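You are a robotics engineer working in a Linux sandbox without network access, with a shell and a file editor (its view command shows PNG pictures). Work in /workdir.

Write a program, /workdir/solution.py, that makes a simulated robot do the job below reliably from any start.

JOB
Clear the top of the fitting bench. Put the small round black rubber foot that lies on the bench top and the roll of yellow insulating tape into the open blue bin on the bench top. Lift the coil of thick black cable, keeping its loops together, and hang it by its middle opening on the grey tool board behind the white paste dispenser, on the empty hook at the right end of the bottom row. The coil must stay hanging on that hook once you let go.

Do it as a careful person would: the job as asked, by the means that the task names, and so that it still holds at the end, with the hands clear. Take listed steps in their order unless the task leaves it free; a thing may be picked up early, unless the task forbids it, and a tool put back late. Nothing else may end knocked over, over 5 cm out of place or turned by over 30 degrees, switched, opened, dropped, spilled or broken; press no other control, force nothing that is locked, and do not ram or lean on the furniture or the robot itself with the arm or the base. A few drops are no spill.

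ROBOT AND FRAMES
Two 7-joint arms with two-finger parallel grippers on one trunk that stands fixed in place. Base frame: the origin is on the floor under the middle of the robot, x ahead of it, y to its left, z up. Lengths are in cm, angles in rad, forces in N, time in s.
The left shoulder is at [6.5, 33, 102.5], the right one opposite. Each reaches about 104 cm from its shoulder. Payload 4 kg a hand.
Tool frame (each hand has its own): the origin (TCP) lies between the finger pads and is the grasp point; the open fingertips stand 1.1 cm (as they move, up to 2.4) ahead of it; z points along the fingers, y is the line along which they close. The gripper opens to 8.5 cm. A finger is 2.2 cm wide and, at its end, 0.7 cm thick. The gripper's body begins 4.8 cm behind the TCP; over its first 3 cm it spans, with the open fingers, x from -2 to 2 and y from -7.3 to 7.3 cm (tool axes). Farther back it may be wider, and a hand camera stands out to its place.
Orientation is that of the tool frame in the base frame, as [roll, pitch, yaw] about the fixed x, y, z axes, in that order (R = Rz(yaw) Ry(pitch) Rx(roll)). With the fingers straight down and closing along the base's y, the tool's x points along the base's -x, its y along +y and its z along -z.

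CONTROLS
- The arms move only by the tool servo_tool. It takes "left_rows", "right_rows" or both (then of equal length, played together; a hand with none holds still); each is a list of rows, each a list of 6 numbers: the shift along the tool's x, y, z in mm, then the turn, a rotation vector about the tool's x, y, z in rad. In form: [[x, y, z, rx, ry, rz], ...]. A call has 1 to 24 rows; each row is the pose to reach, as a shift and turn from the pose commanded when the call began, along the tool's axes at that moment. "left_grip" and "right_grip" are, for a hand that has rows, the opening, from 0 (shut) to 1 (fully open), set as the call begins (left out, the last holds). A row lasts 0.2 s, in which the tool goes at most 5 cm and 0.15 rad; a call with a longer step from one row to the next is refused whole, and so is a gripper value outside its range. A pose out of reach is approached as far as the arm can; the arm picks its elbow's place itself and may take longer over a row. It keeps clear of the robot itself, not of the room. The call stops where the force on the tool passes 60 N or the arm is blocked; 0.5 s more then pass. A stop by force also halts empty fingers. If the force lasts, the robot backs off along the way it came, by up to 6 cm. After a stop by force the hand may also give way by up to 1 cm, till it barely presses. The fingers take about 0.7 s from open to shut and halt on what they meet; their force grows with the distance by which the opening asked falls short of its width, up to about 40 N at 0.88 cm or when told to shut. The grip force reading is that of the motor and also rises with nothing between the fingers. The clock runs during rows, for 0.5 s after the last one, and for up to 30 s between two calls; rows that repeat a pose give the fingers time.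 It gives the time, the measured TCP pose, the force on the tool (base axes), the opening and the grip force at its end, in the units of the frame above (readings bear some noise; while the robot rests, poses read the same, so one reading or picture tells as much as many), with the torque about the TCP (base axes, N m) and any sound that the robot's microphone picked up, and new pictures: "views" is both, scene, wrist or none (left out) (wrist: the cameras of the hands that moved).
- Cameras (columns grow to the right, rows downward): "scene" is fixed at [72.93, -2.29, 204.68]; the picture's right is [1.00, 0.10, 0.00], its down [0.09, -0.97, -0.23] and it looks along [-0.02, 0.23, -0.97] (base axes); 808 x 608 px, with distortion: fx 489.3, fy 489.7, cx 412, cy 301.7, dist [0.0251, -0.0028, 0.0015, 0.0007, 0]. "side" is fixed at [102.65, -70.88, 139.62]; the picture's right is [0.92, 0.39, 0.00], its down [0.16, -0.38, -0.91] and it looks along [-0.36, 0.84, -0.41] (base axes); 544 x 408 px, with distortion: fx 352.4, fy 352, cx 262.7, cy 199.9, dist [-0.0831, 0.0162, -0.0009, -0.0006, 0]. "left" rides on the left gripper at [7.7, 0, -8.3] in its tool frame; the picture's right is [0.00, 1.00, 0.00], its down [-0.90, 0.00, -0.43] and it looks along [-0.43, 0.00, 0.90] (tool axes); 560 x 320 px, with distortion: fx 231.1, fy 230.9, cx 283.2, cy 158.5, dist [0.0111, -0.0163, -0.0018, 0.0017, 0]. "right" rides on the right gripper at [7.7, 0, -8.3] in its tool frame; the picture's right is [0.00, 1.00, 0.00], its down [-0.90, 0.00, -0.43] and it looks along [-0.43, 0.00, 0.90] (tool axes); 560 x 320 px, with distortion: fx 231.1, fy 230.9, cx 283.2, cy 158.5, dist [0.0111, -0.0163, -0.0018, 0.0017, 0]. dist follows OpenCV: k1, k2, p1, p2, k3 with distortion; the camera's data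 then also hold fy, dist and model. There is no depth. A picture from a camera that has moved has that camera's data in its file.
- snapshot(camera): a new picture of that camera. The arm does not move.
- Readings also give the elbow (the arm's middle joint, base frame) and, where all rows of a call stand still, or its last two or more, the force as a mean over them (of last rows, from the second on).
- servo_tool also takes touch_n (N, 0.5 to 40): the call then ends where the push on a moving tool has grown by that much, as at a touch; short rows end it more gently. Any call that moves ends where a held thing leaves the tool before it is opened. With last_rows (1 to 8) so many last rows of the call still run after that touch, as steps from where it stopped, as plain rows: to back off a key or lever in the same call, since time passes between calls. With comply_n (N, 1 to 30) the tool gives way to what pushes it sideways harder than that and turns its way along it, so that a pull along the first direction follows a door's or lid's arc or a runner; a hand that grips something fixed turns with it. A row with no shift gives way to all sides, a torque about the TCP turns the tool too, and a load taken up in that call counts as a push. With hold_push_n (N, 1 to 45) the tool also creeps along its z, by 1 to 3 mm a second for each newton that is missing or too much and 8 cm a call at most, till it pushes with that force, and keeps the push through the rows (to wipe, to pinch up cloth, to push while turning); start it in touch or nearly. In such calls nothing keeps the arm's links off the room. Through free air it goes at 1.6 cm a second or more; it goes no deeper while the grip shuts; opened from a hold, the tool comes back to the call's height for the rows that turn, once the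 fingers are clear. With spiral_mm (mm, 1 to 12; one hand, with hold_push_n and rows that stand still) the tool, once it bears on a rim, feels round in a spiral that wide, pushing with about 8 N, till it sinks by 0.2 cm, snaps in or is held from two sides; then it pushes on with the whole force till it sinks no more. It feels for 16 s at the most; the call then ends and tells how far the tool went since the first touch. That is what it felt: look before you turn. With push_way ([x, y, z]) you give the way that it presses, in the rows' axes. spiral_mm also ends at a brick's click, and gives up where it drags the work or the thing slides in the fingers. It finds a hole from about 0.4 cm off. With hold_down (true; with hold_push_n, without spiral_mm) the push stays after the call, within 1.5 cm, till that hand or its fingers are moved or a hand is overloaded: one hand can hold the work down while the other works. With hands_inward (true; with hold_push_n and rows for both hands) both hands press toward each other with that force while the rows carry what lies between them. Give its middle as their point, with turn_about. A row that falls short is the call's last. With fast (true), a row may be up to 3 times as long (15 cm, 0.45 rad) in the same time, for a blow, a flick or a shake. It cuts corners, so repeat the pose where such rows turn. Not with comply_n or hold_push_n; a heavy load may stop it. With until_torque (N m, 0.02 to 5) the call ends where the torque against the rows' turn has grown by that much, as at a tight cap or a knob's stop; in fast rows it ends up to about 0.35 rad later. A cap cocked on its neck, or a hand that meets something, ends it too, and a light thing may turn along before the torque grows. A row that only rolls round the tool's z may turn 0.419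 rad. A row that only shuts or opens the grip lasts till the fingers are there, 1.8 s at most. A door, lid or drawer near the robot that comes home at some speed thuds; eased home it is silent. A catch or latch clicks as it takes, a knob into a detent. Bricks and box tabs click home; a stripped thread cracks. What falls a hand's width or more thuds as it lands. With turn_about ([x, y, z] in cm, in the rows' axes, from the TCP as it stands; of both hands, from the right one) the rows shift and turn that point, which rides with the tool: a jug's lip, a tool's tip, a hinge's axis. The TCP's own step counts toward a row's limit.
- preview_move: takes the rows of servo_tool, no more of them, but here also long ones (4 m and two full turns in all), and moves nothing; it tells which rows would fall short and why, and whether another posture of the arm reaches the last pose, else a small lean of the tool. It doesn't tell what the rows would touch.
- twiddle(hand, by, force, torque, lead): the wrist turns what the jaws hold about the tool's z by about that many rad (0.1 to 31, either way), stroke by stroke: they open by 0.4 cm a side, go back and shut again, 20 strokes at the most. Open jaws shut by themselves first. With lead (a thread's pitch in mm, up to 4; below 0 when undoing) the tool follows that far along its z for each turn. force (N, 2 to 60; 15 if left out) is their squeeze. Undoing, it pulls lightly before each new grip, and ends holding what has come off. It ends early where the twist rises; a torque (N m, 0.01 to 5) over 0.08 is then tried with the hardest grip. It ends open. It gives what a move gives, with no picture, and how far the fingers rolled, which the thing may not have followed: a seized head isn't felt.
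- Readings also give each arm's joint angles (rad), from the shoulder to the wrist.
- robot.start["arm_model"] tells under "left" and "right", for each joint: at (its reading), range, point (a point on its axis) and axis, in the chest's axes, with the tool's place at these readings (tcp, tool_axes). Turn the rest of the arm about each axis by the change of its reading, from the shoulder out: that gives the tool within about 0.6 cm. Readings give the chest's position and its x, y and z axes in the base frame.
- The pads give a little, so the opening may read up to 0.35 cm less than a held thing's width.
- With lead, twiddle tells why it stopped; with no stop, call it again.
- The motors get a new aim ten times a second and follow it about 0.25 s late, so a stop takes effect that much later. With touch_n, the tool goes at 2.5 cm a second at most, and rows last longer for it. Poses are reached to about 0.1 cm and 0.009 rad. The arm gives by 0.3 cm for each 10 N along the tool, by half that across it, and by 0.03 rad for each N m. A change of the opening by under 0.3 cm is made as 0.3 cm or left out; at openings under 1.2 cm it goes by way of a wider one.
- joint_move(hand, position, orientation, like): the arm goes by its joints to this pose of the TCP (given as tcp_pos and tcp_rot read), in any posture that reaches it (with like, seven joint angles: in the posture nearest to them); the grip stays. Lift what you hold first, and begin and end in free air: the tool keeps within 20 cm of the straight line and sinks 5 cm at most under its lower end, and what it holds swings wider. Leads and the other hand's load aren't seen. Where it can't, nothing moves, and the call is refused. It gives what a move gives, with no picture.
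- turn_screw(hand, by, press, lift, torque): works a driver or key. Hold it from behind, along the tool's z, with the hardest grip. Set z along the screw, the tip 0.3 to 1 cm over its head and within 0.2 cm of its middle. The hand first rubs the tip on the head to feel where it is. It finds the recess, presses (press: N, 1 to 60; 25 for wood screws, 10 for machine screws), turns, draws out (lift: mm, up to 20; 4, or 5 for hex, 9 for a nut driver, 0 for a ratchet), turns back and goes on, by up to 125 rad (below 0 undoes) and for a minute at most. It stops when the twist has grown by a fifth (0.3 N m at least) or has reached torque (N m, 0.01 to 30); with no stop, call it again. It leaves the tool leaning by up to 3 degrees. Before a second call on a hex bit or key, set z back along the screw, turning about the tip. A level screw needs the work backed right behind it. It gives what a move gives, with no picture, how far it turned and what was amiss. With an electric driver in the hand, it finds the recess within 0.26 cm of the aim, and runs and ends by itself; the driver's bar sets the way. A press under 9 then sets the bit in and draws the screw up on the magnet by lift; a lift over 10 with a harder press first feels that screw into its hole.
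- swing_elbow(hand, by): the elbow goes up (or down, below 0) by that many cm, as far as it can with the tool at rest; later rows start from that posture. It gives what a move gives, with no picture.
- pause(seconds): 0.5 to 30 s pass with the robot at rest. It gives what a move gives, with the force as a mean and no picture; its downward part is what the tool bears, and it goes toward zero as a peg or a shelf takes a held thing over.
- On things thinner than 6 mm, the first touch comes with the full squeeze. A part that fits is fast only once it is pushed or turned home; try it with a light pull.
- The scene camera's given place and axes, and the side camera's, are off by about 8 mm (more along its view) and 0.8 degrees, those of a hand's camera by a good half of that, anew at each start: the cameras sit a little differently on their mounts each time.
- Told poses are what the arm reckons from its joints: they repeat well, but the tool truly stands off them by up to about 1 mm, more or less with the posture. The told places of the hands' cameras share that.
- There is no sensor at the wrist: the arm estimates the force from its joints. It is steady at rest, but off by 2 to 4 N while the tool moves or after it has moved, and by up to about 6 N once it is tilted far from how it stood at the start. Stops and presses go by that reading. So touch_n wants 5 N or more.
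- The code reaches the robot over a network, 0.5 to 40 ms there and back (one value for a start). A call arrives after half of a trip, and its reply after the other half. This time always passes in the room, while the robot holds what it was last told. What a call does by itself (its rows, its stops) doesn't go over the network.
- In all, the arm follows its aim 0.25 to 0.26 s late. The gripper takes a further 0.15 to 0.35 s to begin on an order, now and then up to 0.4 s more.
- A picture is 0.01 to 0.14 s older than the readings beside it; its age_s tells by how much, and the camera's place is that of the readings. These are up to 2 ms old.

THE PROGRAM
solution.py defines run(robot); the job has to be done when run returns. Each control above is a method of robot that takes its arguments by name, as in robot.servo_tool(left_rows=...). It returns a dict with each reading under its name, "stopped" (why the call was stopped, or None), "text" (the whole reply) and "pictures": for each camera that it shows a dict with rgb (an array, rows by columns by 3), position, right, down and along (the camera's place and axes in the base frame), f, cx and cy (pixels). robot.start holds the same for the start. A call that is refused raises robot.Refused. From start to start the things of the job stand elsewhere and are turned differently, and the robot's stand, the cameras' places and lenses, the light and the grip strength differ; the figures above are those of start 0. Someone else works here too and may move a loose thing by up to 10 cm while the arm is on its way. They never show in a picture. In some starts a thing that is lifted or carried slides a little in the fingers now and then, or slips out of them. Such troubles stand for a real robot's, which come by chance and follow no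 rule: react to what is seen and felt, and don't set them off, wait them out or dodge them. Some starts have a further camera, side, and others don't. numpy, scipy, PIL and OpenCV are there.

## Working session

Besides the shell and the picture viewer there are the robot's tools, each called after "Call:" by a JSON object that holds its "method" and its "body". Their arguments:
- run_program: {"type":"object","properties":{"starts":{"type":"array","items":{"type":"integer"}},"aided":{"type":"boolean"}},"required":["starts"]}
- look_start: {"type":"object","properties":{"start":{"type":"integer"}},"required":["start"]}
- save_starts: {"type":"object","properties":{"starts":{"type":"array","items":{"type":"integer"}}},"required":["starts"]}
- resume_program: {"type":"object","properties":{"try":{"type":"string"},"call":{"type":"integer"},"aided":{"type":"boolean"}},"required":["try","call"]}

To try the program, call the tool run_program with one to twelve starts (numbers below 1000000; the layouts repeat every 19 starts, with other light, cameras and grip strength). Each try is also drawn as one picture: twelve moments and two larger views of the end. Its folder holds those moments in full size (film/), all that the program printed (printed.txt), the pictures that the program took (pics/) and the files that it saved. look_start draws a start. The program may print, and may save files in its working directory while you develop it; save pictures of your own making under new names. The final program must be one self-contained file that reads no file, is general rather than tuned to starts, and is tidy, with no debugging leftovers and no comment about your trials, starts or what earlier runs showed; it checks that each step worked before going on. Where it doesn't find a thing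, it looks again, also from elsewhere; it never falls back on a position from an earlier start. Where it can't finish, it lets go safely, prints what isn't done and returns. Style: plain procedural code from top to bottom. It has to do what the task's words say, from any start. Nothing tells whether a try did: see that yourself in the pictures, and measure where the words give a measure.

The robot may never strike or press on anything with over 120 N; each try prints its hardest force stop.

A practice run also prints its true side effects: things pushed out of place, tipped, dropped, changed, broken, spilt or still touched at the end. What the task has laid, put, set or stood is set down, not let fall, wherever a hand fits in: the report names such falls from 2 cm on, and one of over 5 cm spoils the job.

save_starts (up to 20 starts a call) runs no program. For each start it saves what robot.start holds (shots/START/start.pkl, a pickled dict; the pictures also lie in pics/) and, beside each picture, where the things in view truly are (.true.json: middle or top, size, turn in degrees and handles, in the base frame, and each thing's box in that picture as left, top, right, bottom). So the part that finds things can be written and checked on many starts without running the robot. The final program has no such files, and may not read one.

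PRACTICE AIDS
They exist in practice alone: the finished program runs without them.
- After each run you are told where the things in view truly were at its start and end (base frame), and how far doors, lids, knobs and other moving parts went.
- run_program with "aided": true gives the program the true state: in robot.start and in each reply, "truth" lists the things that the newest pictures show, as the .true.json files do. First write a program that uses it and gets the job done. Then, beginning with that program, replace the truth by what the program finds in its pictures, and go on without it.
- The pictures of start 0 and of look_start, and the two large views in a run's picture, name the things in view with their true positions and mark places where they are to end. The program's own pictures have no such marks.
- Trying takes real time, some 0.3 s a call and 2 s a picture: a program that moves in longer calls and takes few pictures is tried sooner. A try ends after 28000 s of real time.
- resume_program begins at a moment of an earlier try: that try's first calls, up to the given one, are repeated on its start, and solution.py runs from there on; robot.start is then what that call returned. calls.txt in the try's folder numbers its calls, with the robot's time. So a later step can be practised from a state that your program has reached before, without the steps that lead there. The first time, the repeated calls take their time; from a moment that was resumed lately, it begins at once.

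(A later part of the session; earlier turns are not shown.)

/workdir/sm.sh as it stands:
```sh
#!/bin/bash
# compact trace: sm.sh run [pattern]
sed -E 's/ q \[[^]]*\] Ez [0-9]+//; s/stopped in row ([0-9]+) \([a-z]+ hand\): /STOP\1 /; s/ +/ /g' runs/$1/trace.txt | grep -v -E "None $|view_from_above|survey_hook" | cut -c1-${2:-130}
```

```bash
cd /workdir; cat src/f_coil.py src/z_main.py src/dev.py
```

```text
# ---------------------------------------------------------------- the hook

def nearest_point(rays):
    """The point nearest to all rays."""
    across = [np.eye(3) - np.outer(way, way) / (way @ way) for _, way in rays]
    return np.linalg.solve(sum(across), sum(a @ start for a, (start, _) in zip(across, rays)))


def survey_hook(robot):
    """The middle of the hook's plate, from a view from afar and two from nearer.

    The plate shines when it is seen from below.
    """
    rot = holding_coil(25, 5)
    withdraw(robot, "left")
    set_opening(robot, "left", 8.5)
    for x, z in ((20, 106), (27, 100), (17, 112)):
        afar = np.array([x, state["front"] + 15, z])
        swing(robot, "left", afar, rot, AT_BOARD)
        guess = find_hook(look(robot, "left"), np.array([15, state["back"] + 3, 118]), (35, 25))
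        if guess is None:
            continue
        rays = []
        for offset in ([1, -34, -5], [1, -34, -20]):
            move(robot, "left", guess + offset, rot)
            picture = look(robot, "left")
            seen = find_hook(picture, guess - 8 * Z, (6, 18))
            if seen is not None:
                rays.append((picture["position"], seen - picture["position"]))
        move(robot, "left", afar, rot)
        if len(rays) == 2 and np.linalg.norm(nearest_point(rays) - guess) < 8:
            return nearest_point(rays)
    raise Trouble("the hook is not to be seen")


# ---------------------------------------------------------------- the coil

def coil_grasp(found, angle):
    """The hand's pose that takes the coil's rim at an angle from its long axis, and which way that rim faces."""
    point, outward = (turn(Z, found["yaw"]) @ vector for vector in coil_rim(angle))
    heading = np.degrees(np.arctan2(outward[1], outward[0]))
    rot = turn(Z, heading) @ turn(Y, COIL_LEAN) @ frame(-Z, Y)
    return found["place"] + point - 0.5 * outward - rot @ COIL_HOLD, rot, heading


def plan_coil_grasp(found):
    """The pose that takes the coil where the bundle runs evenly, with the most room, and not where it has just failed."""
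    room = room_gauge(state["pictures"]["left"], "coil", found)
    best = None
    for end, off in itertools.product((0, 180), (0, 36, -36)):
        pos, rot, heading = coil_grasp(found, end + off)
        if -115 < heading < 70 and 28 < wrist_distance("left", pos, rot) < LONGEST_REACH:
            merit = min(room(pos + hand_points(COIL_OPENING) @ rot.T), 1.5) - 0.025 * abs(off) - 0.003 * abs(heading + 30)
            merit -= sum(np.linalg.norm(pos - tried) < 3.5 for tried in state["tried"])
            if best is None or merit > best[0]:
                best = (merit, pos, rot)
    if best is None:
        raise Trouble("the coil is out of reach")
    return best[1:]


def bundle_offset(picture, middle, axes, rim, across):
    """How far the bundle shows beside its expected point rim, along across; None where it is not there."""
    patch = np.zeros_like(picture["clear"])
    size = 5 * picture["f"] / np.linalg.norm(rim - picture["position"])
    cv2.circle(patch, project(picture, rim).astype(int).tolist(), int(size), 1, -1)
    gauge = ring_gauge({**picture, "clear": picture["clear"] * patch})
    offset = max(np.arange(-2.5, 2.6, 0.1), key=lambda by: gauge(middle + by * across, axes)[0])
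    return offset if ring_gauge(picture)(middle + offset * across, axes)[1] > 0.42 else None


def pick_coil(robot, found):
    """Take the whole bundle at the rim and lift the coil level; return its middle and axes in the tool's frame."""
    pos, rot = plan_coil_grasp(found)
    middle, axes = found["place"] - pos, turn(Z, found["yaw"])
    swing(robot, "left", pos - 16 * rot[:, 2], rot, OVER_BENCH["left"])
    for back, tolerance in ((9, 2.2), (4.5, 1.2), (0, 1.0)):
        stopped = drive(robot, "left", pos - back * rot[:, 2], rot, step=2 if back else 0.5, opening=COIL_OPENING, touch_n=10)
        if stopped and np.linalg.norm(pos - state["left"]["pos"]) > 0.8:
            state["tried"].append(pos)
            raise Setback("the fingers do not get down beside the bundle")
        offset = bundle_offset(look(robot, "left"), pos + middle, axes, pos + rot @ COIL_HOLD, rot[:, 1])
        if offset is None or abs(offset) > tolerance:
            raise Setback("it is no longer where it was")
        if back:
            pos = pos + offset * rot[:, 1] * [1, 1, 0] / np.cos(np.radians(COIL_LEAN)) ** 2

    # the first squeeze draws the coil square to the fingers, the second has their whole depth
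    set_opening(robot, "left", 0)
    set_opening(robot, "left", state["left"]["width"] + 0.9)
    set_opening(robot, "left", 0)
    state["trail"] = [state["left"]]
    if not 3.5 < state["left"]["width"] < 5.0:
        state["tried"].append(pos)
        raise Setback("the fingers have no firm hold of the whole bundle")
    carry(robot, "left", state["left"]["pos"] + 10 * Z, step=1, touch_n=30)
    return rot.T @ middle, rot.T @ axes


def coil_in_hand(robot, middle, axes):
    """See how the coil has settled in the fingers: its far rim in the tool's frame, and how far it has rolled."""
    gauge, hand = ring_gauge(look(robot, "left")), state["left"]

    def pose(change):
        twist = turn(X, 6 * change[0]) @ turn(axes[:, 2], 6 * change[1]) @ turn(Y, 6 * change[2])
        return COIL_HOLD + twist @ (middle - COIL_HOLD) + [change[3], 0, change[4]], twist @ axes

    def fit(change):
        place, lie = pose(change)
        return gauge(hand["pos"] + hand["rot"] @ place, hand["rot"] @ lie)

    starts = np.array(list(itertools.product(range(-4, 5), range(-2, 3), [0], [0], (-1.5, 0))))
    size = max(100, *(fit(start)[0] for start in starts))

    def cost(change):
        return change ** 2 @ [0.004, 0.004, 0.015, 0.01, 0.01] - fit(change)[0] / size

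    start = min(starts, key=cost)
    change = minimize(cost, start, method="Nelder-Mead",
                      options=dict(initial_simplex=start + 0.7 * np.eye(6, 5), xatol=0.05, fatol=0.002, maxfev=300)).x
    print("   inhand", change * [6, 6, 6, 1, 1], "%.2f" % fit(change)[1])
    if fit(change)[1] < 0.55 or np.abs(6 * change[:3]).max() > 26:
        raise Setback("it sits badly in the fingers")
    place, lie = pose(change)
    up = np.cross(lie[:, 2], X)
    up *= np.sign(up @ place)
    return place + up / np.linalg.norm((up @ lie)[:2] / COIL_AXES), 6 * change[0]


def hook_coil(robot, hook, middle, axes):
    """Carry the coil to the board, put its opening over the hook, turn it upright and let go."""
    for y, z, slope, yaw in ((state["front"] + 12, 102, 80, -15), (hook[1] - 40, 110, 60, 0)):
        rot = holding_coil(slope, yaw)
        carry(robot, "left", np.array([hook[0] + 2, y, z]) - rot @ middle, rot, step=2, spin=4, pivot=middle)
    rot = holding_coil(48, 8)
    carry(robot, "left", hook + [0, -25, -1.5] - rot @ middle, rot, posture=AT_BOARD)
    for distance in (12, 7):
        far, roll = coil_in_hand(robot, middle, axes)
        rot = holding_coil(45 + roll, 8)
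        carry(robot, "left", hook + [0, -distance, 6] - rot @ far, rot, step=1, pivot=far, touch_n=12)

    # the far rim goes over the prongs to the board, and down till they bear it
    if not feel(robot, "left", 7.5 * Y, 7):
        raise Setback("it has not met the board")
    carry(robot, "left", state["left"]["pos"] - 0.2 * Y)
    if not feel(robot, "left", -6 * Z, 6) or not holds("left"):
        raise Setback("it has not met the hook")
    rim = state["left"]["pos"] + state["left"]["rot"] @ far
    print("   rim", rim - hook, far, roll)
    rot = holding_coil(15 + roll, 3)
    carry(robot, "left", rim + [0, 0.5, -0.2] - rot @ far, rot, spin=2, pivot=far)
    feel(robot, "left", 1.5 * Y, 8, step=0.2)
    print("   rim", state["left"]["pos"] + state["left"]["rot"] @ far - hook)
    state["trail"] = []
    set_opening(robot, "left", state["left"]["width"] + 1.4)
    set_opening(robot, "left", 7.6)


def coil_hangs(robot, hook):
    """Whether the coil is seen to hang round the hook."""
    shift(robot, "left", min(hook[1] - 17 - state["left"]["pos"][1], 0) * Y, step=1)
    move(robot, "left", hook + [2, -32, -6], holding_coil(25, 8), opening=8.5)
    found = find(look(robot, "left"), "coil", hook + [0, -4.5, -8], 5, axes=(X, Z))
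    return bool(found) and np.linalg.norm((found["place"] - hook + 8 * Z)[::2]) < 4


def seat_coil(robot, hook):
    """Push the hanging coil's top rim well behind the prongs' tips, with the fingers shut."""
    move(robot, "left", hook + [-0.3, -13, 3], holding_coil(20, 8), step=2, opening=0)
    feel(robot, "left", 7.8 * Y, 15, step=0.2)
    print("   seat", state["left"]["pos"] - hook)


def hang_coil(robot):
    """Hang the coil on the hook, until it is seen to hang there."""
    hook = survey_hook(robot)
    for attempt in range(ATTEMPTS + 1):
        try:
            _, y, z = state["left"]["pos"] - hook
            if y > -25 and z > -24 and coil_hangs(robot, hook):
                seat_coil(robot, hook)
                if coil_hangs(robot, hook):
                    return
            if attempt < ATTEMPTS:
                hook_coil(robot, hook, *pick_coil(robot, search(robot, "left", "coil")))
        except Setback as setback:
            print(f"coil: {setback}")
            let_go(robot, "left")
    raise Trouble("the coil would not hang on the hook")


# ---------------------------------------------------------------- the job

def run(robot):
    heading, front, back = find_bench(robot.start["pictures"]["scene"])
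    state.update(axes=turn(Z, heading), front=front, back=back, pictures={}, places={}, trail=[], tried=[])
    take_in(robot.start)
    for name in THINGS:
        seen = find_on_bench(state["pictures"]["scene"], name)
        if seen:
            state["places"][name] = seen["place"]

    undone = []
    steps = [("left", park, "left"), ("right", put_in_bin, "foot"), ("right", put_in_bin, "tape"),
             ("right", park, "right"), ("left", hang_coil), ("left", withdraw, "left")]
    for hand, step, *arguments in steps:
        try:
            step(robot, *arguments)
        except (Setback, Trouble, robot.Refused) as trouble:
            undone.append(str(trouble))
            let_go(robot, hand)
            withdraw(robot, hand)
    print("Not done: " + "; ".join(undone) if undone else "The foot and the tape lie in the bin, and the coil hangs.")


# ======== practice harness ========
import pickle as _pk, sys as _sys
np.set_printoptions(precision=1, suppress=True, linewidth=200)
_Q = []; _T = {}; _L = []; _N = dict(foot='rubber foot', tape='insulating tape', coil='tied cable coil', bin='parts bin')
import builtins as _b; _f = open('trace.txt', 'w')
def print(*a):
    _b.print(*a, file=_f, flush=True)
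    if not str(a[0])[:1].isdigit() and not str(a[0]).startswith('   ') or str(a[0]).startswith('   seat'): _b.print(*a)
_take_in = take_in; _find = find; _run = run; _calls = [0]
def _tr(name):
    t = _T.get(_N[name]); return None if t is None else state['axes'].T @ t['centre']
def take_in(reply):
    old = {h: state.get(h) for h in ('left', 'right')}
    r = _take_in(reply); _calls[0] += 1
    before = {n: _tr(n) for n in _N}
    for t in reply.get('truth', []): _T[t['name']] = t
    f = _sys._getframe(1); names = []
    while f and len(names) < 6: names.append(f.f_code.co_name); f = f.f_back
    k = min([i for i, n in enumerate(names) if n not in ('drive', 'move', 'shift', 'feel', 'swing', 'carry', 'look', 'set_opening')]); who = names[k] + '/' + names[max(k - 1, 0)]
    for cam in reply.get('pictures', {}):
        p = state['pictures'][cam]; p['id'] = len(_L); _L.append(dict(cam=cam, who=who, pic=p, truth=dict(_T), hand=state.get(cam), axes=state['axes'], front=state['front']))
    if 'left_joint angles' in reply: _Q.append((_calls[0] - 1, who, reply['left_joint angles'], reply['right_joint angles']))
    for h in ('left', 'right'):
        if h + '_tcp_pos' in reply and old[h] and (np.abs(old[h]['pos'] - state[h]['pos']).max() >.15 or abs(old[h]['width'] - state[h]['width']) > .1 or np.abs(old[h]['rot'] - state[h]['rot']).max() > .01):
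            s = state[h]
            print('%d %.0f %s %s' % (_calls[0] - 1, reply['time_s'], who, h[0]), s['pos'], 'z', np.array2string(s['rot'][:, 2], precision=2), 'F', s['force'], 'w', s['width'], 'q', np.array(reply[h + '_joint angles']), 'Ez %.0f' % s['elbow'][2], (r or '')[:75])
    for n in _N:
        if before[n] is not None and np.linalg.norm(_tr(n) - before[n]) > .25: print('      true', n, _tr(n), 'tilt', _T[_N[n]]['tilt'], 'yaw', _T[_N[n]]['yaw'])
    return r
def find(picture, name, *a, **k):
    r = _find(picture, name, *a, **k); t = _tr(name)
    print('   find', name, 'pic', picture.get('id'), None if r is None else '%s s%.2f yaw %d' % (r['place'], r['score'], r['yaw']), '' if r is None or t is None else 'err %s' % (r['place'] - t))
    return r
def _wrap(fn):
    def g(*a, **k):
        r = fn(*a, **k); print('   ', fn.__name__, 'pos %s lean %d room %.1f' % (r['pos'], r['lean'], r['room']) if isinstance(r, dict) else '', 'z', np.array2string((r['rot'] if isinstance(r, dict) else r[0] if r[0].ndim == 2 else r[1])[:, 2], precision=2)); return r
    return g
plan_coil_grasp = _wrap(plan_coil_grasp); plan_drop = _wrap(plan_drop); plan_pinch = _wrap(plan_pinch)
def run(robot):
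    try: _run(robot)
    finally:
        _pk.dump(_L, open('log.pkl', 'wb')); _pk.dump((_Q, robot.start['arm_model'], state['axes']), open('q.pkl', 'wb'))
_bo = bundle_offset
def bundle_offset(picture, middle, axes, rim, across):
    r = _bo(picture, middle, axes, rim, across)
    print('   bundle pic', picture.get('id'), r if r is None else '%.1f' % r, '%.2f' % ring_gauge(picture)(middle + (r or 0) * across, axes)[1]); return r
_sh = survey_hook
def survey_hook(robot):
    h = _sh(robot); ht = min((4.4, 9.4, 14.4, 19.4), key=lambda t: abs(t - (turn(Z, 45) @ state['axes'] @ h)[0]))
    print('   hook', h, 'err', h - state['axes'].T @ turn(Z, -45) @ [ht, 122.0, 118.3]); return h
_run2 = run
def run(robot):
    _run2(robot); take_in(robot.pause(seconds=1))
    if 'tied cable coil' in _T: print('END coil', turn(Z, 45) @ _T['tied cable coil']['centre'], _T['tied cable coil']['tilt'])
```

```bash
cd /workdir; ./sm.sh 027_start7 150 | tail -70; echo; ./sm.sh 027_start26 150 | tail -80
```

```text
69 142 pick_coil/drive l [ 6. 50.3 81. ] z [-0.24 0.25 -0.94] F [ 0.9 -0.9 0.4] w 6.65 
 bundle pic 24 0.0 0.74
71 144 pick_coil/set_opening l [ 6.3 50. 81. ] z [-0.23 0.24 -0.94] F [ 4.5 -6.7 -0.8] w 4.61 
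72 147 pick_coil/set_opening l [ 6.3 50. 81. ] z [-0.23 0.24 -0.94] F [ 1.5 -1.3 -0.8] w 5.53 
73 149 pick_coil/set_opening l [ 6.3 50. 81.1] z [-0.22 0.23 -0.95] F [ 1.2 -1. 1.8] w 4.52 
74 153 pick_coil/carry l [ 6.2 50.1 91. ] z [-0.24 0.25 -0.94] F [ 2.5 0.3 -11.9] w 4.52 
 true coil [ 1.1 58.3 91.3] tilt 1 yaw 44.0
75 156 hook_coil/carry l [ 15.4 52.8 101.2] z [-0.14 0.48 -0.86] F [ 0.7 -1.2 -12.8] w 4.67 
 true coil [ 14.4 62.8 101.1] tilt 10 yaw 19.0
76 157 hook_coil/carry l [ 14.5 60. 103. ] z [-0.1 0.59 -0.8 ] F [2.9 1.7 0.3] w 2.36 STOP5 the held thing left the tool; the commanded p
 true coil [11.4 51.7 82.6] tilt 23 yaw 9.0
coil: the left hand did not get where it should: STOP5 the held thing left the tool; the commanded pose is now the measured one
77 159 let_go/drive l [ 15.4 52.8 101.1] z [-0.14 0.48 -0.86] F [ 1.4 -1.4 -1.8] w 0.0 
 true coil [11.4 52.5 81.2] tilt 0 yaw 10.0
 find coil pic 25 [11.1 52.8 80. ] s0.72 yaw 60 err [-0.3 0.2 -1.2]
 find coil pic 26 [10.8 52.8 80. ] s0.75 yaw 56 err [-0.6 0.2 -1.2]
 plan_coil_grasp z [-0.19 -0.28 -0.94]
83 174 pick_coil/swing l [19.7 65.8 96. ] z [-0.19 -0.29 -0.94] F [ 1.9 1. -0.1] w 8.52 
84 178 pick_coil/drive l [18.2 63.8 89.4] z [-0.19 -0.28 -0.94] F [ 2.3 -0.1 1.5] w 6.65 
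 bundle pic 27 0.2 0.48
86 180 pick_coil/drive l [17.6 62.8 85.3] z [-0.19 -0.28 -0.94] F [1. 0.2 2.4] w 6.65 
 bundle pic 28 -0.1 0.54
88 183 pick_coil/drive l [16.6 61.4 80.9] z [-0.19 -0.28 -0.94] F [ 1.6 -2.7 2.6] w 6.65 
 bundle pic 29 -0.2 0.66
90 185 pick_coil/set_opening l [16.7 61.5 81. ] z [-0.18 -0.26 -0.95] F [1.1 0.4 0.8] w 4.52 
91 187 pick_coil/set_opening l [16.6 61.3 81. ] z [-0.19 -0.28 -0.94] F [ 3.1 -1.3 1.9] w 5.47 
92 189 pick_coil/set_opening l [16.7 61.5 81. ] z [-0.18 -0.27 -0.95] F [3.9 2.9 0.6] w 4.56 
93 195 pick_coil/carry l [16.7 61.5 90.9] z [-0.19 -0.28 -0.94] F [ 0.2 -0.2 -9.9] w 4.52 
 true coil [11.2 52.4 91.3] tilt 1 yaw 10.0
94 200 hook_coil/carry l [21.6 53.2 98.3] z [-0.34 0.31 -0.89] F [ 1. -1.5 -11. ] w 4.56 
 true coil [13. 59.2 99.9] tilt 8 yaw -84.0
95 204 hook_coil/carry l [ 17.1 52.5 101.3] z [-0.12 0.49 -0.86] F [ 2. -0.8 -12.5] w 4.56 
 true coil [ 13.8 62.5 103.5] tilt 11 yaw -121.0
96 207 hook_coil/carry l [ 14.5 74. 105.6] z [-0.01 0.77 -0.64] F [ 4.5 -0.3 -11.4] w 4.56 
 true coil [ 13.9 83.1 111.1] tilt 31 yaw -136.0
97 210 hook_coil/carry l [ 11.3 90.2 110.8] z [ 0.12 0.87 -0.47] F [ 2.7 0.5 -10.5] w 4.56 
 true coil [ 11.7 97.9 118. ] tilt 43 yaw -144.0
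 inhand [ 3.8 2. 4.1 -0.8 0.3] 0.73
99 214 hook_coil/carry l [ 11.3 95.9 110.7] z [ 0.12 0.87 -0.48] F [ 3.5 0.8 -12.1] w 4.56 
 true coil [ 11.8 103.7 117.8] tilt 42 yaw -144.0
 inhand [ 4.3 1.2 4.9 -1. 0.5] 0.76
101 218 hook_coil/carry l [ 11.2 100.9 110.8] z [ 0.12 0.86 -0.49] F [ 4.8 -1. -13.5] w 4.56 
 true coil [ 11.6 108.8 117.9] tilt 41 yaw -144.0
102 221 hook_coil/feel l [ 11.4 103.4 110.2] z [ 0.12 0.86 -0.49] F [ 4.4 0.2 -10.2] w 4.56 STOP13 the force on the tool changed by as much as 
 true coil [ 11.7 111.3 117.2] tilt 41 yaw -143.0
104 227 hook_coil/feel l [ 11.4 103.3 106.7] z [ 0.12 0.87 -0.47] F [ 3. 0.6 -8.5] w 4.44 STOP18 the force on the tool changed by as much as 
 true coil [ 11.7 110.9 114.1] tilt 44 yaw -143.0
 rim [-0. -4.8 2.2] [ -0.9 -19.5 7. ] 4.2891899053148554
105 231 hook_coil/carry l [ 13.1 112.4 100.9] z [0.06 1. 0. ] F [ 3. 1.1 -6. ] w 4.4 
 true coil [ 12.6 115.6 111. ] tilt 73 yaw -139.0
106 234 hook_coil/feel l [ 13. 113.7 100.6] z [0.05 1. 0. ] F [ 4.6 0. -7.8] w 4.23 
 true coil [ 12.5 116.3 110.9] tilt 76 yaw -139.0
 rim [ 0.1 -2.7 1.7]
107 237 hook_coil/set_opening l [ 13. 113.7 100.4] z [0.05 1. 0. ] F [ 2. -1.5 -3. ] w 5.64 
 true coil [ 12.7 116.5 110.8] tilt 78 yaw -135.0
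108 239 hook_coil/set_opening l [ 13. 113.7 100.4] z [0.05 1. 0. ] F [ 2. -1.5 -3.1] w 7.63 
109 241 coil_hangs/shift l [ 13. 106.4 100.4] z [0.05 1. 0. ] F [ 5.8 0.4 -1.3] w 7.63 
110 243 coil_hangs/move l [ 14.6 91.5 112.5] z [ 0.14 0.99 -0.09] F [ 4.5 -1.3 0.6] w 8.52 
 find coil pic 32 [ 12.9 118.9 110. ] s0.65 yaw 84 err [ 0.2 2.5 -0.8]
112 246 seat_coil/move l [ 12.1 110.4 121.4] z [ 0.13 0.99 -0.01] F [ 5.5 -0.8 -0.5] w 0.0 
113 252 seat_coil/feel l [ 12.1 115.1 121.5] z [ 0.13 0.99 -0.01] F [ 4.5 -2.4 -0.9] w 0.0 
114 253 seat_coil/feel l [ 12.5 115.6 121.4] z [ 0.14 0.99 -0. ] F [ 3.6 -2.3 0.2] w 0.0 STOP5 the force on the tool changed by as much as w
 true coil [ 13. 117. 110.2] tilt 76 yaw -139.0
 seat [ 0. -7.9 2.9]
115 256 coil_hangs/shift l [ 12.6 106.4 121.4] z [ 0.14 0.99 -0. ] F [ 4.2 -0.4 -0.9] w 0.0 
116 258 coil_hangs/move l [ 14.5 91.5 112.5] z [ 0.14 0.99 -0.09] F [ 4.7 -0.8 0. ] w 8.48 
 find coil pic 33 [ 13.4 118.9 109.4] s0.67 yaw 84 err [ 0.4 2. -0.8]
118 261 withdraw/drive l [ 17.6 68.4 112.4] z [ 0.14 0.99 -0.09] F [ 4.2 -1.3 -1.3] w 8.48 
The foot and the tape lie in the bin, and the coil hangs.
END coil [ 15.1 116.7 110.2] 76

85 163 pick_coil/set_opening l [ 7.3 49.4 81. ] z [-0.22 0.25 -0.94] F [-0.5 1.6 -1.3] w 5.61 
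86 165 pick_coil/set_opening l [ 7.3 49.4 81. ] z [-0.21 0.24 -0.95] F [-1.4 3.3 -1.3] w 4.59 
87 168 pick_coil/carry l [ 7.3 49.5 88.6] z [-0.22 0.26 -0.94] F [-0.5 0.9 -2.7] w 0.26 STOP9 the held thing left the tool; the commanded p
 true coil [ 3.8 57.6 81.2] tilt 0 yaw 40.0
coil: it has slipped out of the fingers
88 171 let_go/set_opening l [ 7.3 49.5 88.6] z [-0.22 0.26 -0.94] F [-0.4 1. -2.7] w 6.24 
89 172 withdraw/drive l [ 7.3 49.5 98. ] z [-0.22 0.26 -0.94] F [-0.1 0.6 -0.8] w 6.24 
 find coil pic 30 [ 2.9 57.3 80. ] s0.75 yaw 82 err [-0.8 -0.3 -1.2]
 plan_coil_grasp z [-0.21 0.27 -0.94]
93 180 pick_coil/swing l [10.7 44.6 96. ] z [-0.21 0.27 -0.94] F [-1.9 0.4 -1.3] w 8.51 
94 183 pick_coil/drive l [ 9.3 46.4 89.5] z [-0.21 0.27 -0.94] F [-0.6 0.7 -2.3] w 6.63 
 bundle pic 31 -0.3 0.77
96 186 pick_coil/drive l [ 8.1 48. 85.2] z [-0.21 0.27 -0.94] F [-1.2 1.9 -1.6] w 6.63 
 bundle pic 32 0.0 0.74
98 189 pick_coil/drive l [ 7.2 49.1 81. ] z [-0.21 0.28 -0.94] F [-1.5 0.9 -2.8] w 6.63 
 bundle pic 33 0.1 0.75
100 191 pick_coil/set_opening l [ 7.4 48.9 81. ] z [-0.21 0.26 -0.94] F [ 0.9 -2.5 -1.7] w 4.59 
 true coil [ 3.6 57.9 81.2] tilt 0 yaw 39.0
101 193 pick_coil/set_opening l [ 7.4 48.9 81. ] z [-0.21 0.26 -0.94] F [-1.2 2.3 -1.8] w 5.54 
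102 195 pick_coil/set_opening l [ 7.4 48.9 81.1] z [-0.2 0.26 -0.95] F [-1.1 3.8 -0.8] w 4.55 
103 198 pick_coil/carry l [ 7.7 48.7 84.9] z [-0.21 0.27 -0.94] F [ 1.4 -3. 2.6] w 0.0 STOP4 the held thing left the tool; the commanded p
 true coil [ 2.7 59.3 81.2] tilt 0 yaw 38.0
coil: it has slipped out of the fingers
104 200 let_go/set_opening l [ 7.8 48.7 84.9] z [-0.21 0.27 -0.94] F [-0.1 -0.5 -2. ] w 6.17 
105 202 withdraw/drive l [ 7.6 48.8 97.8] z [-0.21 0.27 -0.94] F [-1.1 0.3 -0.9] w 6.17 
 find coil pic 34 [ 1.8 59.1 80. ] s0.79 yaw 78 err [-0.8 -0.2 -1.2]
 plan_coil_grasp z [-0.19 0.28 -0.94]
109 209 pick_coil/swing l [ 8.7 45.8 96. ] z [-0.19 0.29 -0.94] F [ 0. 1.8 -1.2] w 8.51 
110 213 pick_coil/drive l [ 7.4 47.7 89.5] z [-0.19 0.28 -0.94] F [ 1.1 1. -0.6] w 6.63 
 bundle pic 35 -0.4 0.78
112 215 pick_coil/drive l [ 6.3 49.4 85.2] z [-0.2 0.28 -0.94] F [-0.2 1.8 -1.9] w 6.63 
 bundle pic 36 0.1 0.74
114 218 pick_coil/drive l [ 5.6 50.6 81. ] z [-0.19 0.28 -0.94] F [ 0.7 1.1 -0.2] w 6.63 
 bundle pic 37 0.1 0.76
116 220 pick_coil/set_opening l [ 5.9 50.1 81. ] z [-0.18 0.27 -0.95] F [ 5.3 -10.3 -0.3] w 4.72 
117 222 pick_coil/set_opening l [ 5.9 50. 81. ] z [-0.18 0.27 -0.95] F [ 0.4 0.9 -0.5] w 5.64 
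118 224 pick_coil/set_opening l [ 5.9 50. 81.1] z [-0.17 0.26 -0.95] F [-0.4 2.3 2.4] w 4.59 
119 229 pick_coil/carry l [ 5.8 50.3 91. ] z [-0.19 0.28 -0.94] F [ 1.2 0.8 -12.9] w 4.72 
 true coil [ 3. 59.8 90.4] tilt 3 yaw 35.0
120 233 hook_coil/carry l [ 19.3 51. 101.4] z [-0.13 0.49 -0.86] F [ 0.2 0.8 -11.5] w 4.49 
 true coil [ 19.7 61.1 102.3] tilt 9 yaw 17.0
121 237 hook_coil/carry l [ 16.7 74.4 106.1] z [-0. 0.77 -0.64] F [ -0.5 0.5 -12.3] w 4.49 
 true coil [ 19.6 83.2 110.1] tilt 28 yaw -1.0
122 243 hook_coil/carry l [ 13.7 90.6 112. ] z [ 0.12 0.87 -0.47] F [ -0.4 -0.8 -11.4] w 4.32 
 true coil [ 17.8 98. 117.6] tilt 41 yaw -13.0
 inhand [-0.6 -1.6 -0. 0.1 0.9] 0.78
124 246 hook_coil/carry l [ 12.4 96.7 112.7] z [ 0.12 0.9 -0.41] F [ 0.8 -0.9 -10. ] w 4.32 
 true coil [ 16.5 103.7 118.8] tilt 45 yaw -15.0
 inhand [-0.4 -3.6 -0.6 -0.2 0.7] 0.78
126 250 hook_coil/carry l [ 12.5 101.9 112.9] z [ 0.13 0.9 -0.42] F [ -1.8 0.5 -12.5] w 4.32 
 true coil [ 16.5 108.9 118.9] tilt 45 yaw -15.0
127 254 hook_coil/feel l [ 12.4 104.9 112.2] z [ 0.13 0.9 -0.42] F [ 0.5 -0.5 -12. ] w 4.32 STOP15 the force on the tool changed by as much as 
 true coil [ 16.5 111.9 118.2] tilt 45 yaw -15.0
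128 255 hook_coil/carry l [ 12.5 104.7 112.3] z [ 0.13 0.9 -0.42] F [ 1. -0.2 -12.7] w 4.32 
 true coil [ 16.5 111.7 118.4] tilt 45 yaw -15.0
129 260 hook_coil/feel l [ 12.5 104.8 108. ] z [ 0.13 0.91 -0.4 ] F [ 1.7 2.2 -7.5] w 4.32 STOP21 the force on the tool changed by as much as 
 true coil [ 16.5 111.7 114.3] tilt 46 yaw -15.0
 rim [-0. -4.3 1.5] [ 2. -17.1 8.1] -0.39890629522839544
130 264 hook_coil/carry l [ 14.1 112.8 102.4] z [0.05 0.99 0.09] F [-0.5 0.1 -7.5] w 4.29 
 true coil [ 17.3 116.1 111.5] tilt 75 yaw -29.0
131 266 hook_coil/feel l [ 14. 114.3 102.1] z [0.05 0.99 0.09] F [ -0.9 -1.8 -10.9] w 4.19 
 true coil [ 17.5 116.9 111.2] tilt 78 yaw -35.0
 rim [-0.1 -2.3 0.9]
132 269 hook_coil/set_opening l [ 14. 114.1 102. ] z [0.05 1. 0.08] F [-0.4 0.7 1.6] w 5.64 
 true coil [ 16.8 116.9 111. ] tilt 78 yaw -37.0
133 271 hook_coil/set_opening l [ 14.1 114.1 102. ] z [0.05 1. 0.08] F [-0.3 0.7 1.8] w 7.66 
134 274 coil_hangs/shift l [ 14.1 106. 102. ] z [0.05 1. 0.08] F [2.6 1.2 0.8] w 7.66 
135 276 coil_hangs/move l [ 18.4 91. 113. ] z [ 0.14 0.99 -0.09] F [ 2. -0.3 -1.6] w 8.51 
 find coil pic 40 [ 15.8 118.5 110.6] s0.57 yaw 36 err [-1. 1.6 -0.4]
137 279 seat_coil/move l [ 16.1 110. 122. ] z [ 0.14 0.99 -0. ] F [ 0.8 -0.1 -0.2] w 0.0 
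138 284 seat_coil/feel l [ 16.2 114.8 122. ] z [ 0.14 0.99 -0. ] F [ 0.9 1. -1.1] w 0.0 
139 286 seat_coil/feel l [ 16.2 115.2 122. ] z [ 0.14 0.99 -0. ] F [ 0.1 -2.7 -1.4] w 0.0 STOP7 the force on the tool changed by as much as w
 true coil [ 16.5 116.7 111. ] tilt 77 yaw -36.0
 seat [-0.2 -7.8 3. ]
140 289 coil_hangs/shift l [ 16.2 106.2 122. ] z [ 0.14 0.99 -0. ] F [-0.5 1.1 -0.3] w 0.0 
141 291 coil_hangs/move l [ 18.5 91. 113. ] z [ 0.13 0.99 -0.09] F [-0.2 0.9 0.4] w 8.48 
 find coil pic 41 [ 15.4 118.5 110.6] s0.54 yaw 32 err [-1.1 1.7 -0.4]
143 294 withdraw/drive l [ 21.5 66.5 113. ] z [ 0.13 0.99 -0.09] F [-0.4 0.1 -0.2] w 8.48 
The foot and the tape lie in the bin, and the coil hangs.
END coil [ 14.5 117. 111. ] 77
```

```bash
cd /workdir; ls runs | tail -30; ls runs/027_start26; cat runs/027_start26/printed.txt; grep -n -i -E "left the tool|slip|slid" runs/*/calls.txt | cut -c1-200 | tail -30; cat src/z_map.py
```

```text
010_start0
011_start0
012_start0
012_start2
012_start3
012_start5
013_start1
013_start5
014_start0
015_start0
016_start0
017_start1
018_start1
019_start1
020_start1
021_start1
022_start1
023_start0
023_start6
024_start0
024_start10
024_start6
024_start7
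025_start1
025_start10
026_start10
027_start14
027_start26
027_start5
027_start7
calls.txt
film
film.png
log.pkl
pics
printed.txt
q.pkl
solution.py
trace.txt
foot: the foot is no longer where it was
coil: it has slipped out of the fingers
coil: it has slipped out of the fingers
   seat [-0.2 -7.8  3. ]
The foot and the tape lie in the bin, and the coil hangs.
END coil [ 14.5 117.  111. ] 77
def run(robot):
    heading, front, back = find_bench(robot.start["pictures"]["scene"])
    state.update(axes=turn(Z, heading), front=front, back=back, pictures={}, places={}, trail=[], tried=[])
    take_in(robot.start)
    park(robot, "left"); park(robot, "right")
    offs = [0, -36, -30, -24, -18, -12, -6, 0, 6, 12, 18, 24, 30, 36, 60, 120, 144, 150, 156, 162, 168, 174, 180, 186, 192, 198, 204, 210, 216, 216]
    for off, nxt in zip(offs, offs[1:]):
        try:
            found = search(robot, "left", "coil")
            yaw = _T['tied cable coil']['yaw'] - heading; est = (found['yaw'] - yaw + 90) % 180 - 90
            found['yaw'] = yaw
            pos, rot, hd = coil_grasp(found, off)
            swing(robot, "left", pos - 12 * rot[:, 2], rot, OVER_BENCH["left"])
            move(robot, "left", pos - 4 * rot[:, 2], rot, step=2, opening=COIL_OPENING, touch_n=10)
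            move(robot, "left", pos, rot, step=.5, opening=COIL_OPENING, touch_n=12)
            c0 = rot.T @ (_tr('coil') - pos)
            set_opening(robot, "left", 0); w0 = state['left']['width']; F = state['left']['force']
            state["trail"] = [state["left"]]
            carry(robot, "left", pos + 6 * Z, rot, step=1.5)
            take_in(robot.pause(seconds=1.5)); h = state['left']; c1 = h['rot'].T @ (_tr('coil') - h['pos']); t1 = _T['tied cable coil']['tilt']; w1 = h['width']
            print('M', off, 'w', w0, w1, 'F', F.round(0), 'tilt', t1, 'shift', c1 - c0, 'dyaw %.0f' % ((_T['tied cable coil']['yaw'] - heading - yaw + 90) % 180 - 90), 'est %.0f' % est)
            R = turn(Z, (-20 if nxt - off > 20 else -55) - (yaw + nxt)); R = turn(Z, (-55 - (yaw + nxt) + 180) % 360 - 180)
            p2 = np.array([6., 62, 80]) + R @ (pos - found['place'])
            move(robot, 'left', p2 + 4 * Z, R @ rot, step=2); state['trail'] = [dict(pos=p2, rot=R @ rot, width=w0)]
            state['places']['coil'] = np.array([6., 62, 80])
            let_go(robot, 'left')
        except Setback as s:
            print('M', off, str(s)[45:110]); let_go(robot, 'left')
```

```bash
cd /workdir; for r in runs/025* runs/026*; do echo $r; cat $r/printed.txt | cut -c1-200 | head -60; done
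```

```text
runs/025_start1
M plug True off 0 hd -12 w 4.64 4.61 F [-1.   0.9  3.5] tilt 1 shift [ 0.2 -0.1  0. ] dyaw 0
M plug True off 6 hd 5 w 5.76 5.76 F [-3.8 -0.5  1.6] tilt 14 shift [0.9 0.1 0.1] dyaw -13
M off 12 the left hand did not get where it should: stopped in row 3 (left hand): the force on the tool changed by as much as was asked; the commanded pose now lies on the row's line, as far along as 
M off 18 the left hand did not get where it should: stopped in row 3 (left hand): the force on the tool changed by as much as was asked; the commanded pose now lies on the row's line, as far along as 
M off 24 the left hand did not get where it should: stopped in row 3 (left hand): the force on the tool changed by as much as was asked; the commanded pose now lies on the row's line, as far along as 
M plug True off 30 hd 34 w 4.39 4.36 F [-4.  -2.6  2.4] tilt 9 shift [-0.4  0.   0.1] dyaw -7
M plug True off 36 hd 40 w 4.48 4.45 F [-3.8 -1.4  1.1] tilt 7 shift [-0.7  0.  -0. ] dyaw 0
M off 42 the left hand did not get where it should: stopped in row 3 (left hand): the force on the tool changed by as much as was asked; the commanded pose now lies on the row's line, as far along as 
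M plug True off -6 hd -7 w 4.45 4.45 F [ 0.6 -1.8 -0.1] tilt 10 shift [ 0.2 -0.1 -0.5] dyaw -9
M plug True off -12 hd -17 w 4.97 4.91 F [ 2.2 -0.9  1. ] tilt 15 shift [ 1.6 -0.2  0.2] dyaw -18
M plug True off -18 hd -29 w 4.88 4.75 F [2.1 0.5 2. ] tilt 19 shift [ 2.9 -0.   0.9] dyaw -31
M plug True off -24 hd -50 w 5.17 5.04 F [ 2.9 -3.9  2. ] tilt 14 shift [ 2.7 -0.1  1.5] dyaw -30
M plug True off -30 hd -72 w 5.11 5.08 F [ 2.8 -6.   3.5] tilt 10 shift [ 0.2 -0.4  0.3] dyaw -15
M plug True off -36 hd -84 w 4.75 4.68 F [ 0.5 -1.6  3. ] tilt 13 shift [-1.1 -0.2 -0.4] dyaw -1
M plug True off -42 hd -78 w 4.48 4.45 F [ 0.4 -4.6  1.5] tilt 14 shift [-0.6 -0.3 -0.3] dyaw -7
END coil [-1.  68.6 83.2] 9
runs/025_start10
M plug True off 0 hd -98 w 4.63 4.39 F [0.7 4.7 8.2] tilt 2 shift [0.9 0.3 0.1] dyaw -1
M plug True off 6 hd -93 w 4.56 4.39 F [-0.4  2.1 12.3] tilt 3 shift [-0.6  0.1  0.1] dyaw 9
M off 12 the left hand did not get where it should: stopped in row 5 (left hand): the held thing left the tool; the commanded pose is now the measured one
M plug True off 18 hd -65 w 5.4 5.12 F [ 2.3 -2.9  7.3] tilt 9 shift [-2.5  0.   1. ] dyaw 20
M plug True off 24 hd -36 w 4.2 3.92 F [ 5.1 -1.9  1.8] tilt 15 shift [ 0.1 -0.2 -0.4] dyaw -13
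M plug True off 30 hd -36 w 4.2 4.2 F [-1.3  0.9  3.9] tilt 12 shift [ 0.1  0.2 -0.2] dyaw -6
M plug True off 36 hd -32 w 4.28 4.28 F [ 2.2 -2.6  4.6] tilt 12 shift [ 0. -0. -0.] dyaw 1
M plug True off 42 hd -22 w 4.39 4.28 F [ 3.4 -1.9  3.8] tilt 13 shift [-0.8 -0.2  0. ] dyaw 8
M plug True off -6 hd -75 w 4.37 4.37 F [ 2.7 -1.5  5.7] tilt 11 shift [ 0.2 -0.3 -0.2] dyaw -6
M plug True off -12 hd -83 w 4.88 4.88 F [1.5 1.2 6.4] tilt 8 shift [ 0.2 -0.2 -0.2] dyaw -5
M plug True off -18 hd -91 w 5.83 5.83 F [1.1 1.  9.3] tilt 8 shift [-0.2 -0.3 -0.1] dyaw -3
M plug True off -24 hd -98 w 5.92 5.88 F [-0.7  3.3  4.5] tilt 14 shift [-0.9  0.  -0.2] dyaw 3
M off -30 the left hand did not get where it should: stopped in row 7 (left hand): the force on the tool changed by as much as was asked; the commanded pose now lies on the row's line, as far along as
M off -36 the left hand did not get where it should: stopped in row 4 (left hand): the force on the tool changed by as much as was asked; the commanded pose now lies on the row's line, as far along as
M off -42 the left hand did not get where it should: stopped in row 5 (left hand): the force on the tool changed by as much as was asked; the commanded pose now lies on the row's line, as far along as
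END coil [ 1.5 71.9 83. ] 9
runs/026_start10
M 0 w 4.49 4.44 F [-0.  6. 11.] tilt 2 shift [ 0.   0.3 -0. ] dyaw 0 est -5
M -36 opped in row 4 (left hand): the force on the tool changed by as m
M -30 opped in row 10 (left hand): the force on the tool changed by as 
M -24 w 5.04 4.6 F [-0.  3.  9.] tilt 4 shift [-2.2  1.   1.1] dyaw 13 est -1
M -18 w 5.64 5.52 F [ 3. -3.  3.] tilt 11 shift [-2.4  0.2  0.3] dyaw 14 est -0
M -12 opped in row 5 (left hand): the held thing left the tool; the com
M -6 w 4.8 4.68 F [ 2. -2.  8.] tilt 3 shift [1.1 0.  0.2] dyaw -6 est -0
M 0 w 4.49 4.49 F [-1.  2.  9.] tilt 2 shift [ 0.   0.2 -0. ] dyaw 0 est -1
M 6 w 4.8 4.63 F [-1.  3.  8.] tilt 4 shift [-1.5  0.1  0.5] dyaw 10 est -1
M 12 w 5.21 4.88 F [ 3. -1.  6.] tilt 6 shift [-2.1 -0.1  0.7] dyaw 14 est -3
M 18 opped in row 5 (left hand): the held thing left the tool; the com
M 24 w 4.88 4.44 F [ 2. -2.  6.] tilt 1 shift [1.6 0.4 0.7] dyaw -12 est -1
M 30 w 4.6 4.44 F [-1.  6. 10.] tilt 2 shift [0.7 0.5 0. ] dyaw -7 est -4
M 36 w 4.51 4.49 F [-0.  2.  6.] tilt 2 shift [-0.2  0.2  0.1] dyaw 2 est -4
M 60 w 5.24 5.24 F [ 4. -3.  5.] tilt 2 shift [-0.1 -0.2  0. ] dyaw 1 est -6
M 120 w 5.28 5.21 F [0. 6. 7.] tilt 2 shift [-0.5  0.4  0.1] dyaw 3 est 1
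M 144 w 4.39 4.32 F [-5. 12. 19.] tilt 1 shift [0.2 1.  0.3] dyaw -2 est -0
M 150 w 4.6 4.32 F [-6. 12. 17.] tilt 2 shift [-0.9  1.1  0.3] dyaw 6 est 2
M 156 w 4.96 4.63 F [-4.  8. 14.] tilt 7 shift [-2.1  1.2  0.7] dyaw 13 est 2
M 162 w 5.59 5.52 F [-2.  4.  9.] tilt 10 shift [-2.1  0.7  0.5] dyaw 12 est 1
M 168 w 5.28 5.24 F [-1.  8. 10.] tilt 2 shift [-0.2  0.4  0.1] dyaw 0 est -1
M 174 w 4.75 4.72 F [-4.  7. 14.] tilt 1 shift [0.4 0.7 0.2] dyaw -4 est 2
M 180 w 4.44 4.37 F [-6.  9. 16.] tilt 1 shift [-0.   0.9  0.2] dyaw 0 est 2
M 186 opped in row 5 (left hand): the held thing left the tool; the com
M 192 opped in row 8 (left hand): the force on the tool changed by as m
M 198 w 5.24 5.24 F [1. 1. 2.] tilt 2 shift [-0.5  0.1  0.6] dyaw 1 est 1
M 204 w 5.4 5.35 F [-2.  3.  6.] tilt 1 shift [0.  0.2 0.2] dyaw 0 est -1
M 210 w 4.51 4.39 F [-6.  8. 15.] tilt 1 shift [0.6 0.9 0.2] dyaw -6 est -5
M 216 w 4.44 4.2 F [-4.  7. 16.] tilt 4 shift [-0.3  0.6  0.4] dyaw 2 est -3
END coil [ 5.9 62.4 81.2] 0
```

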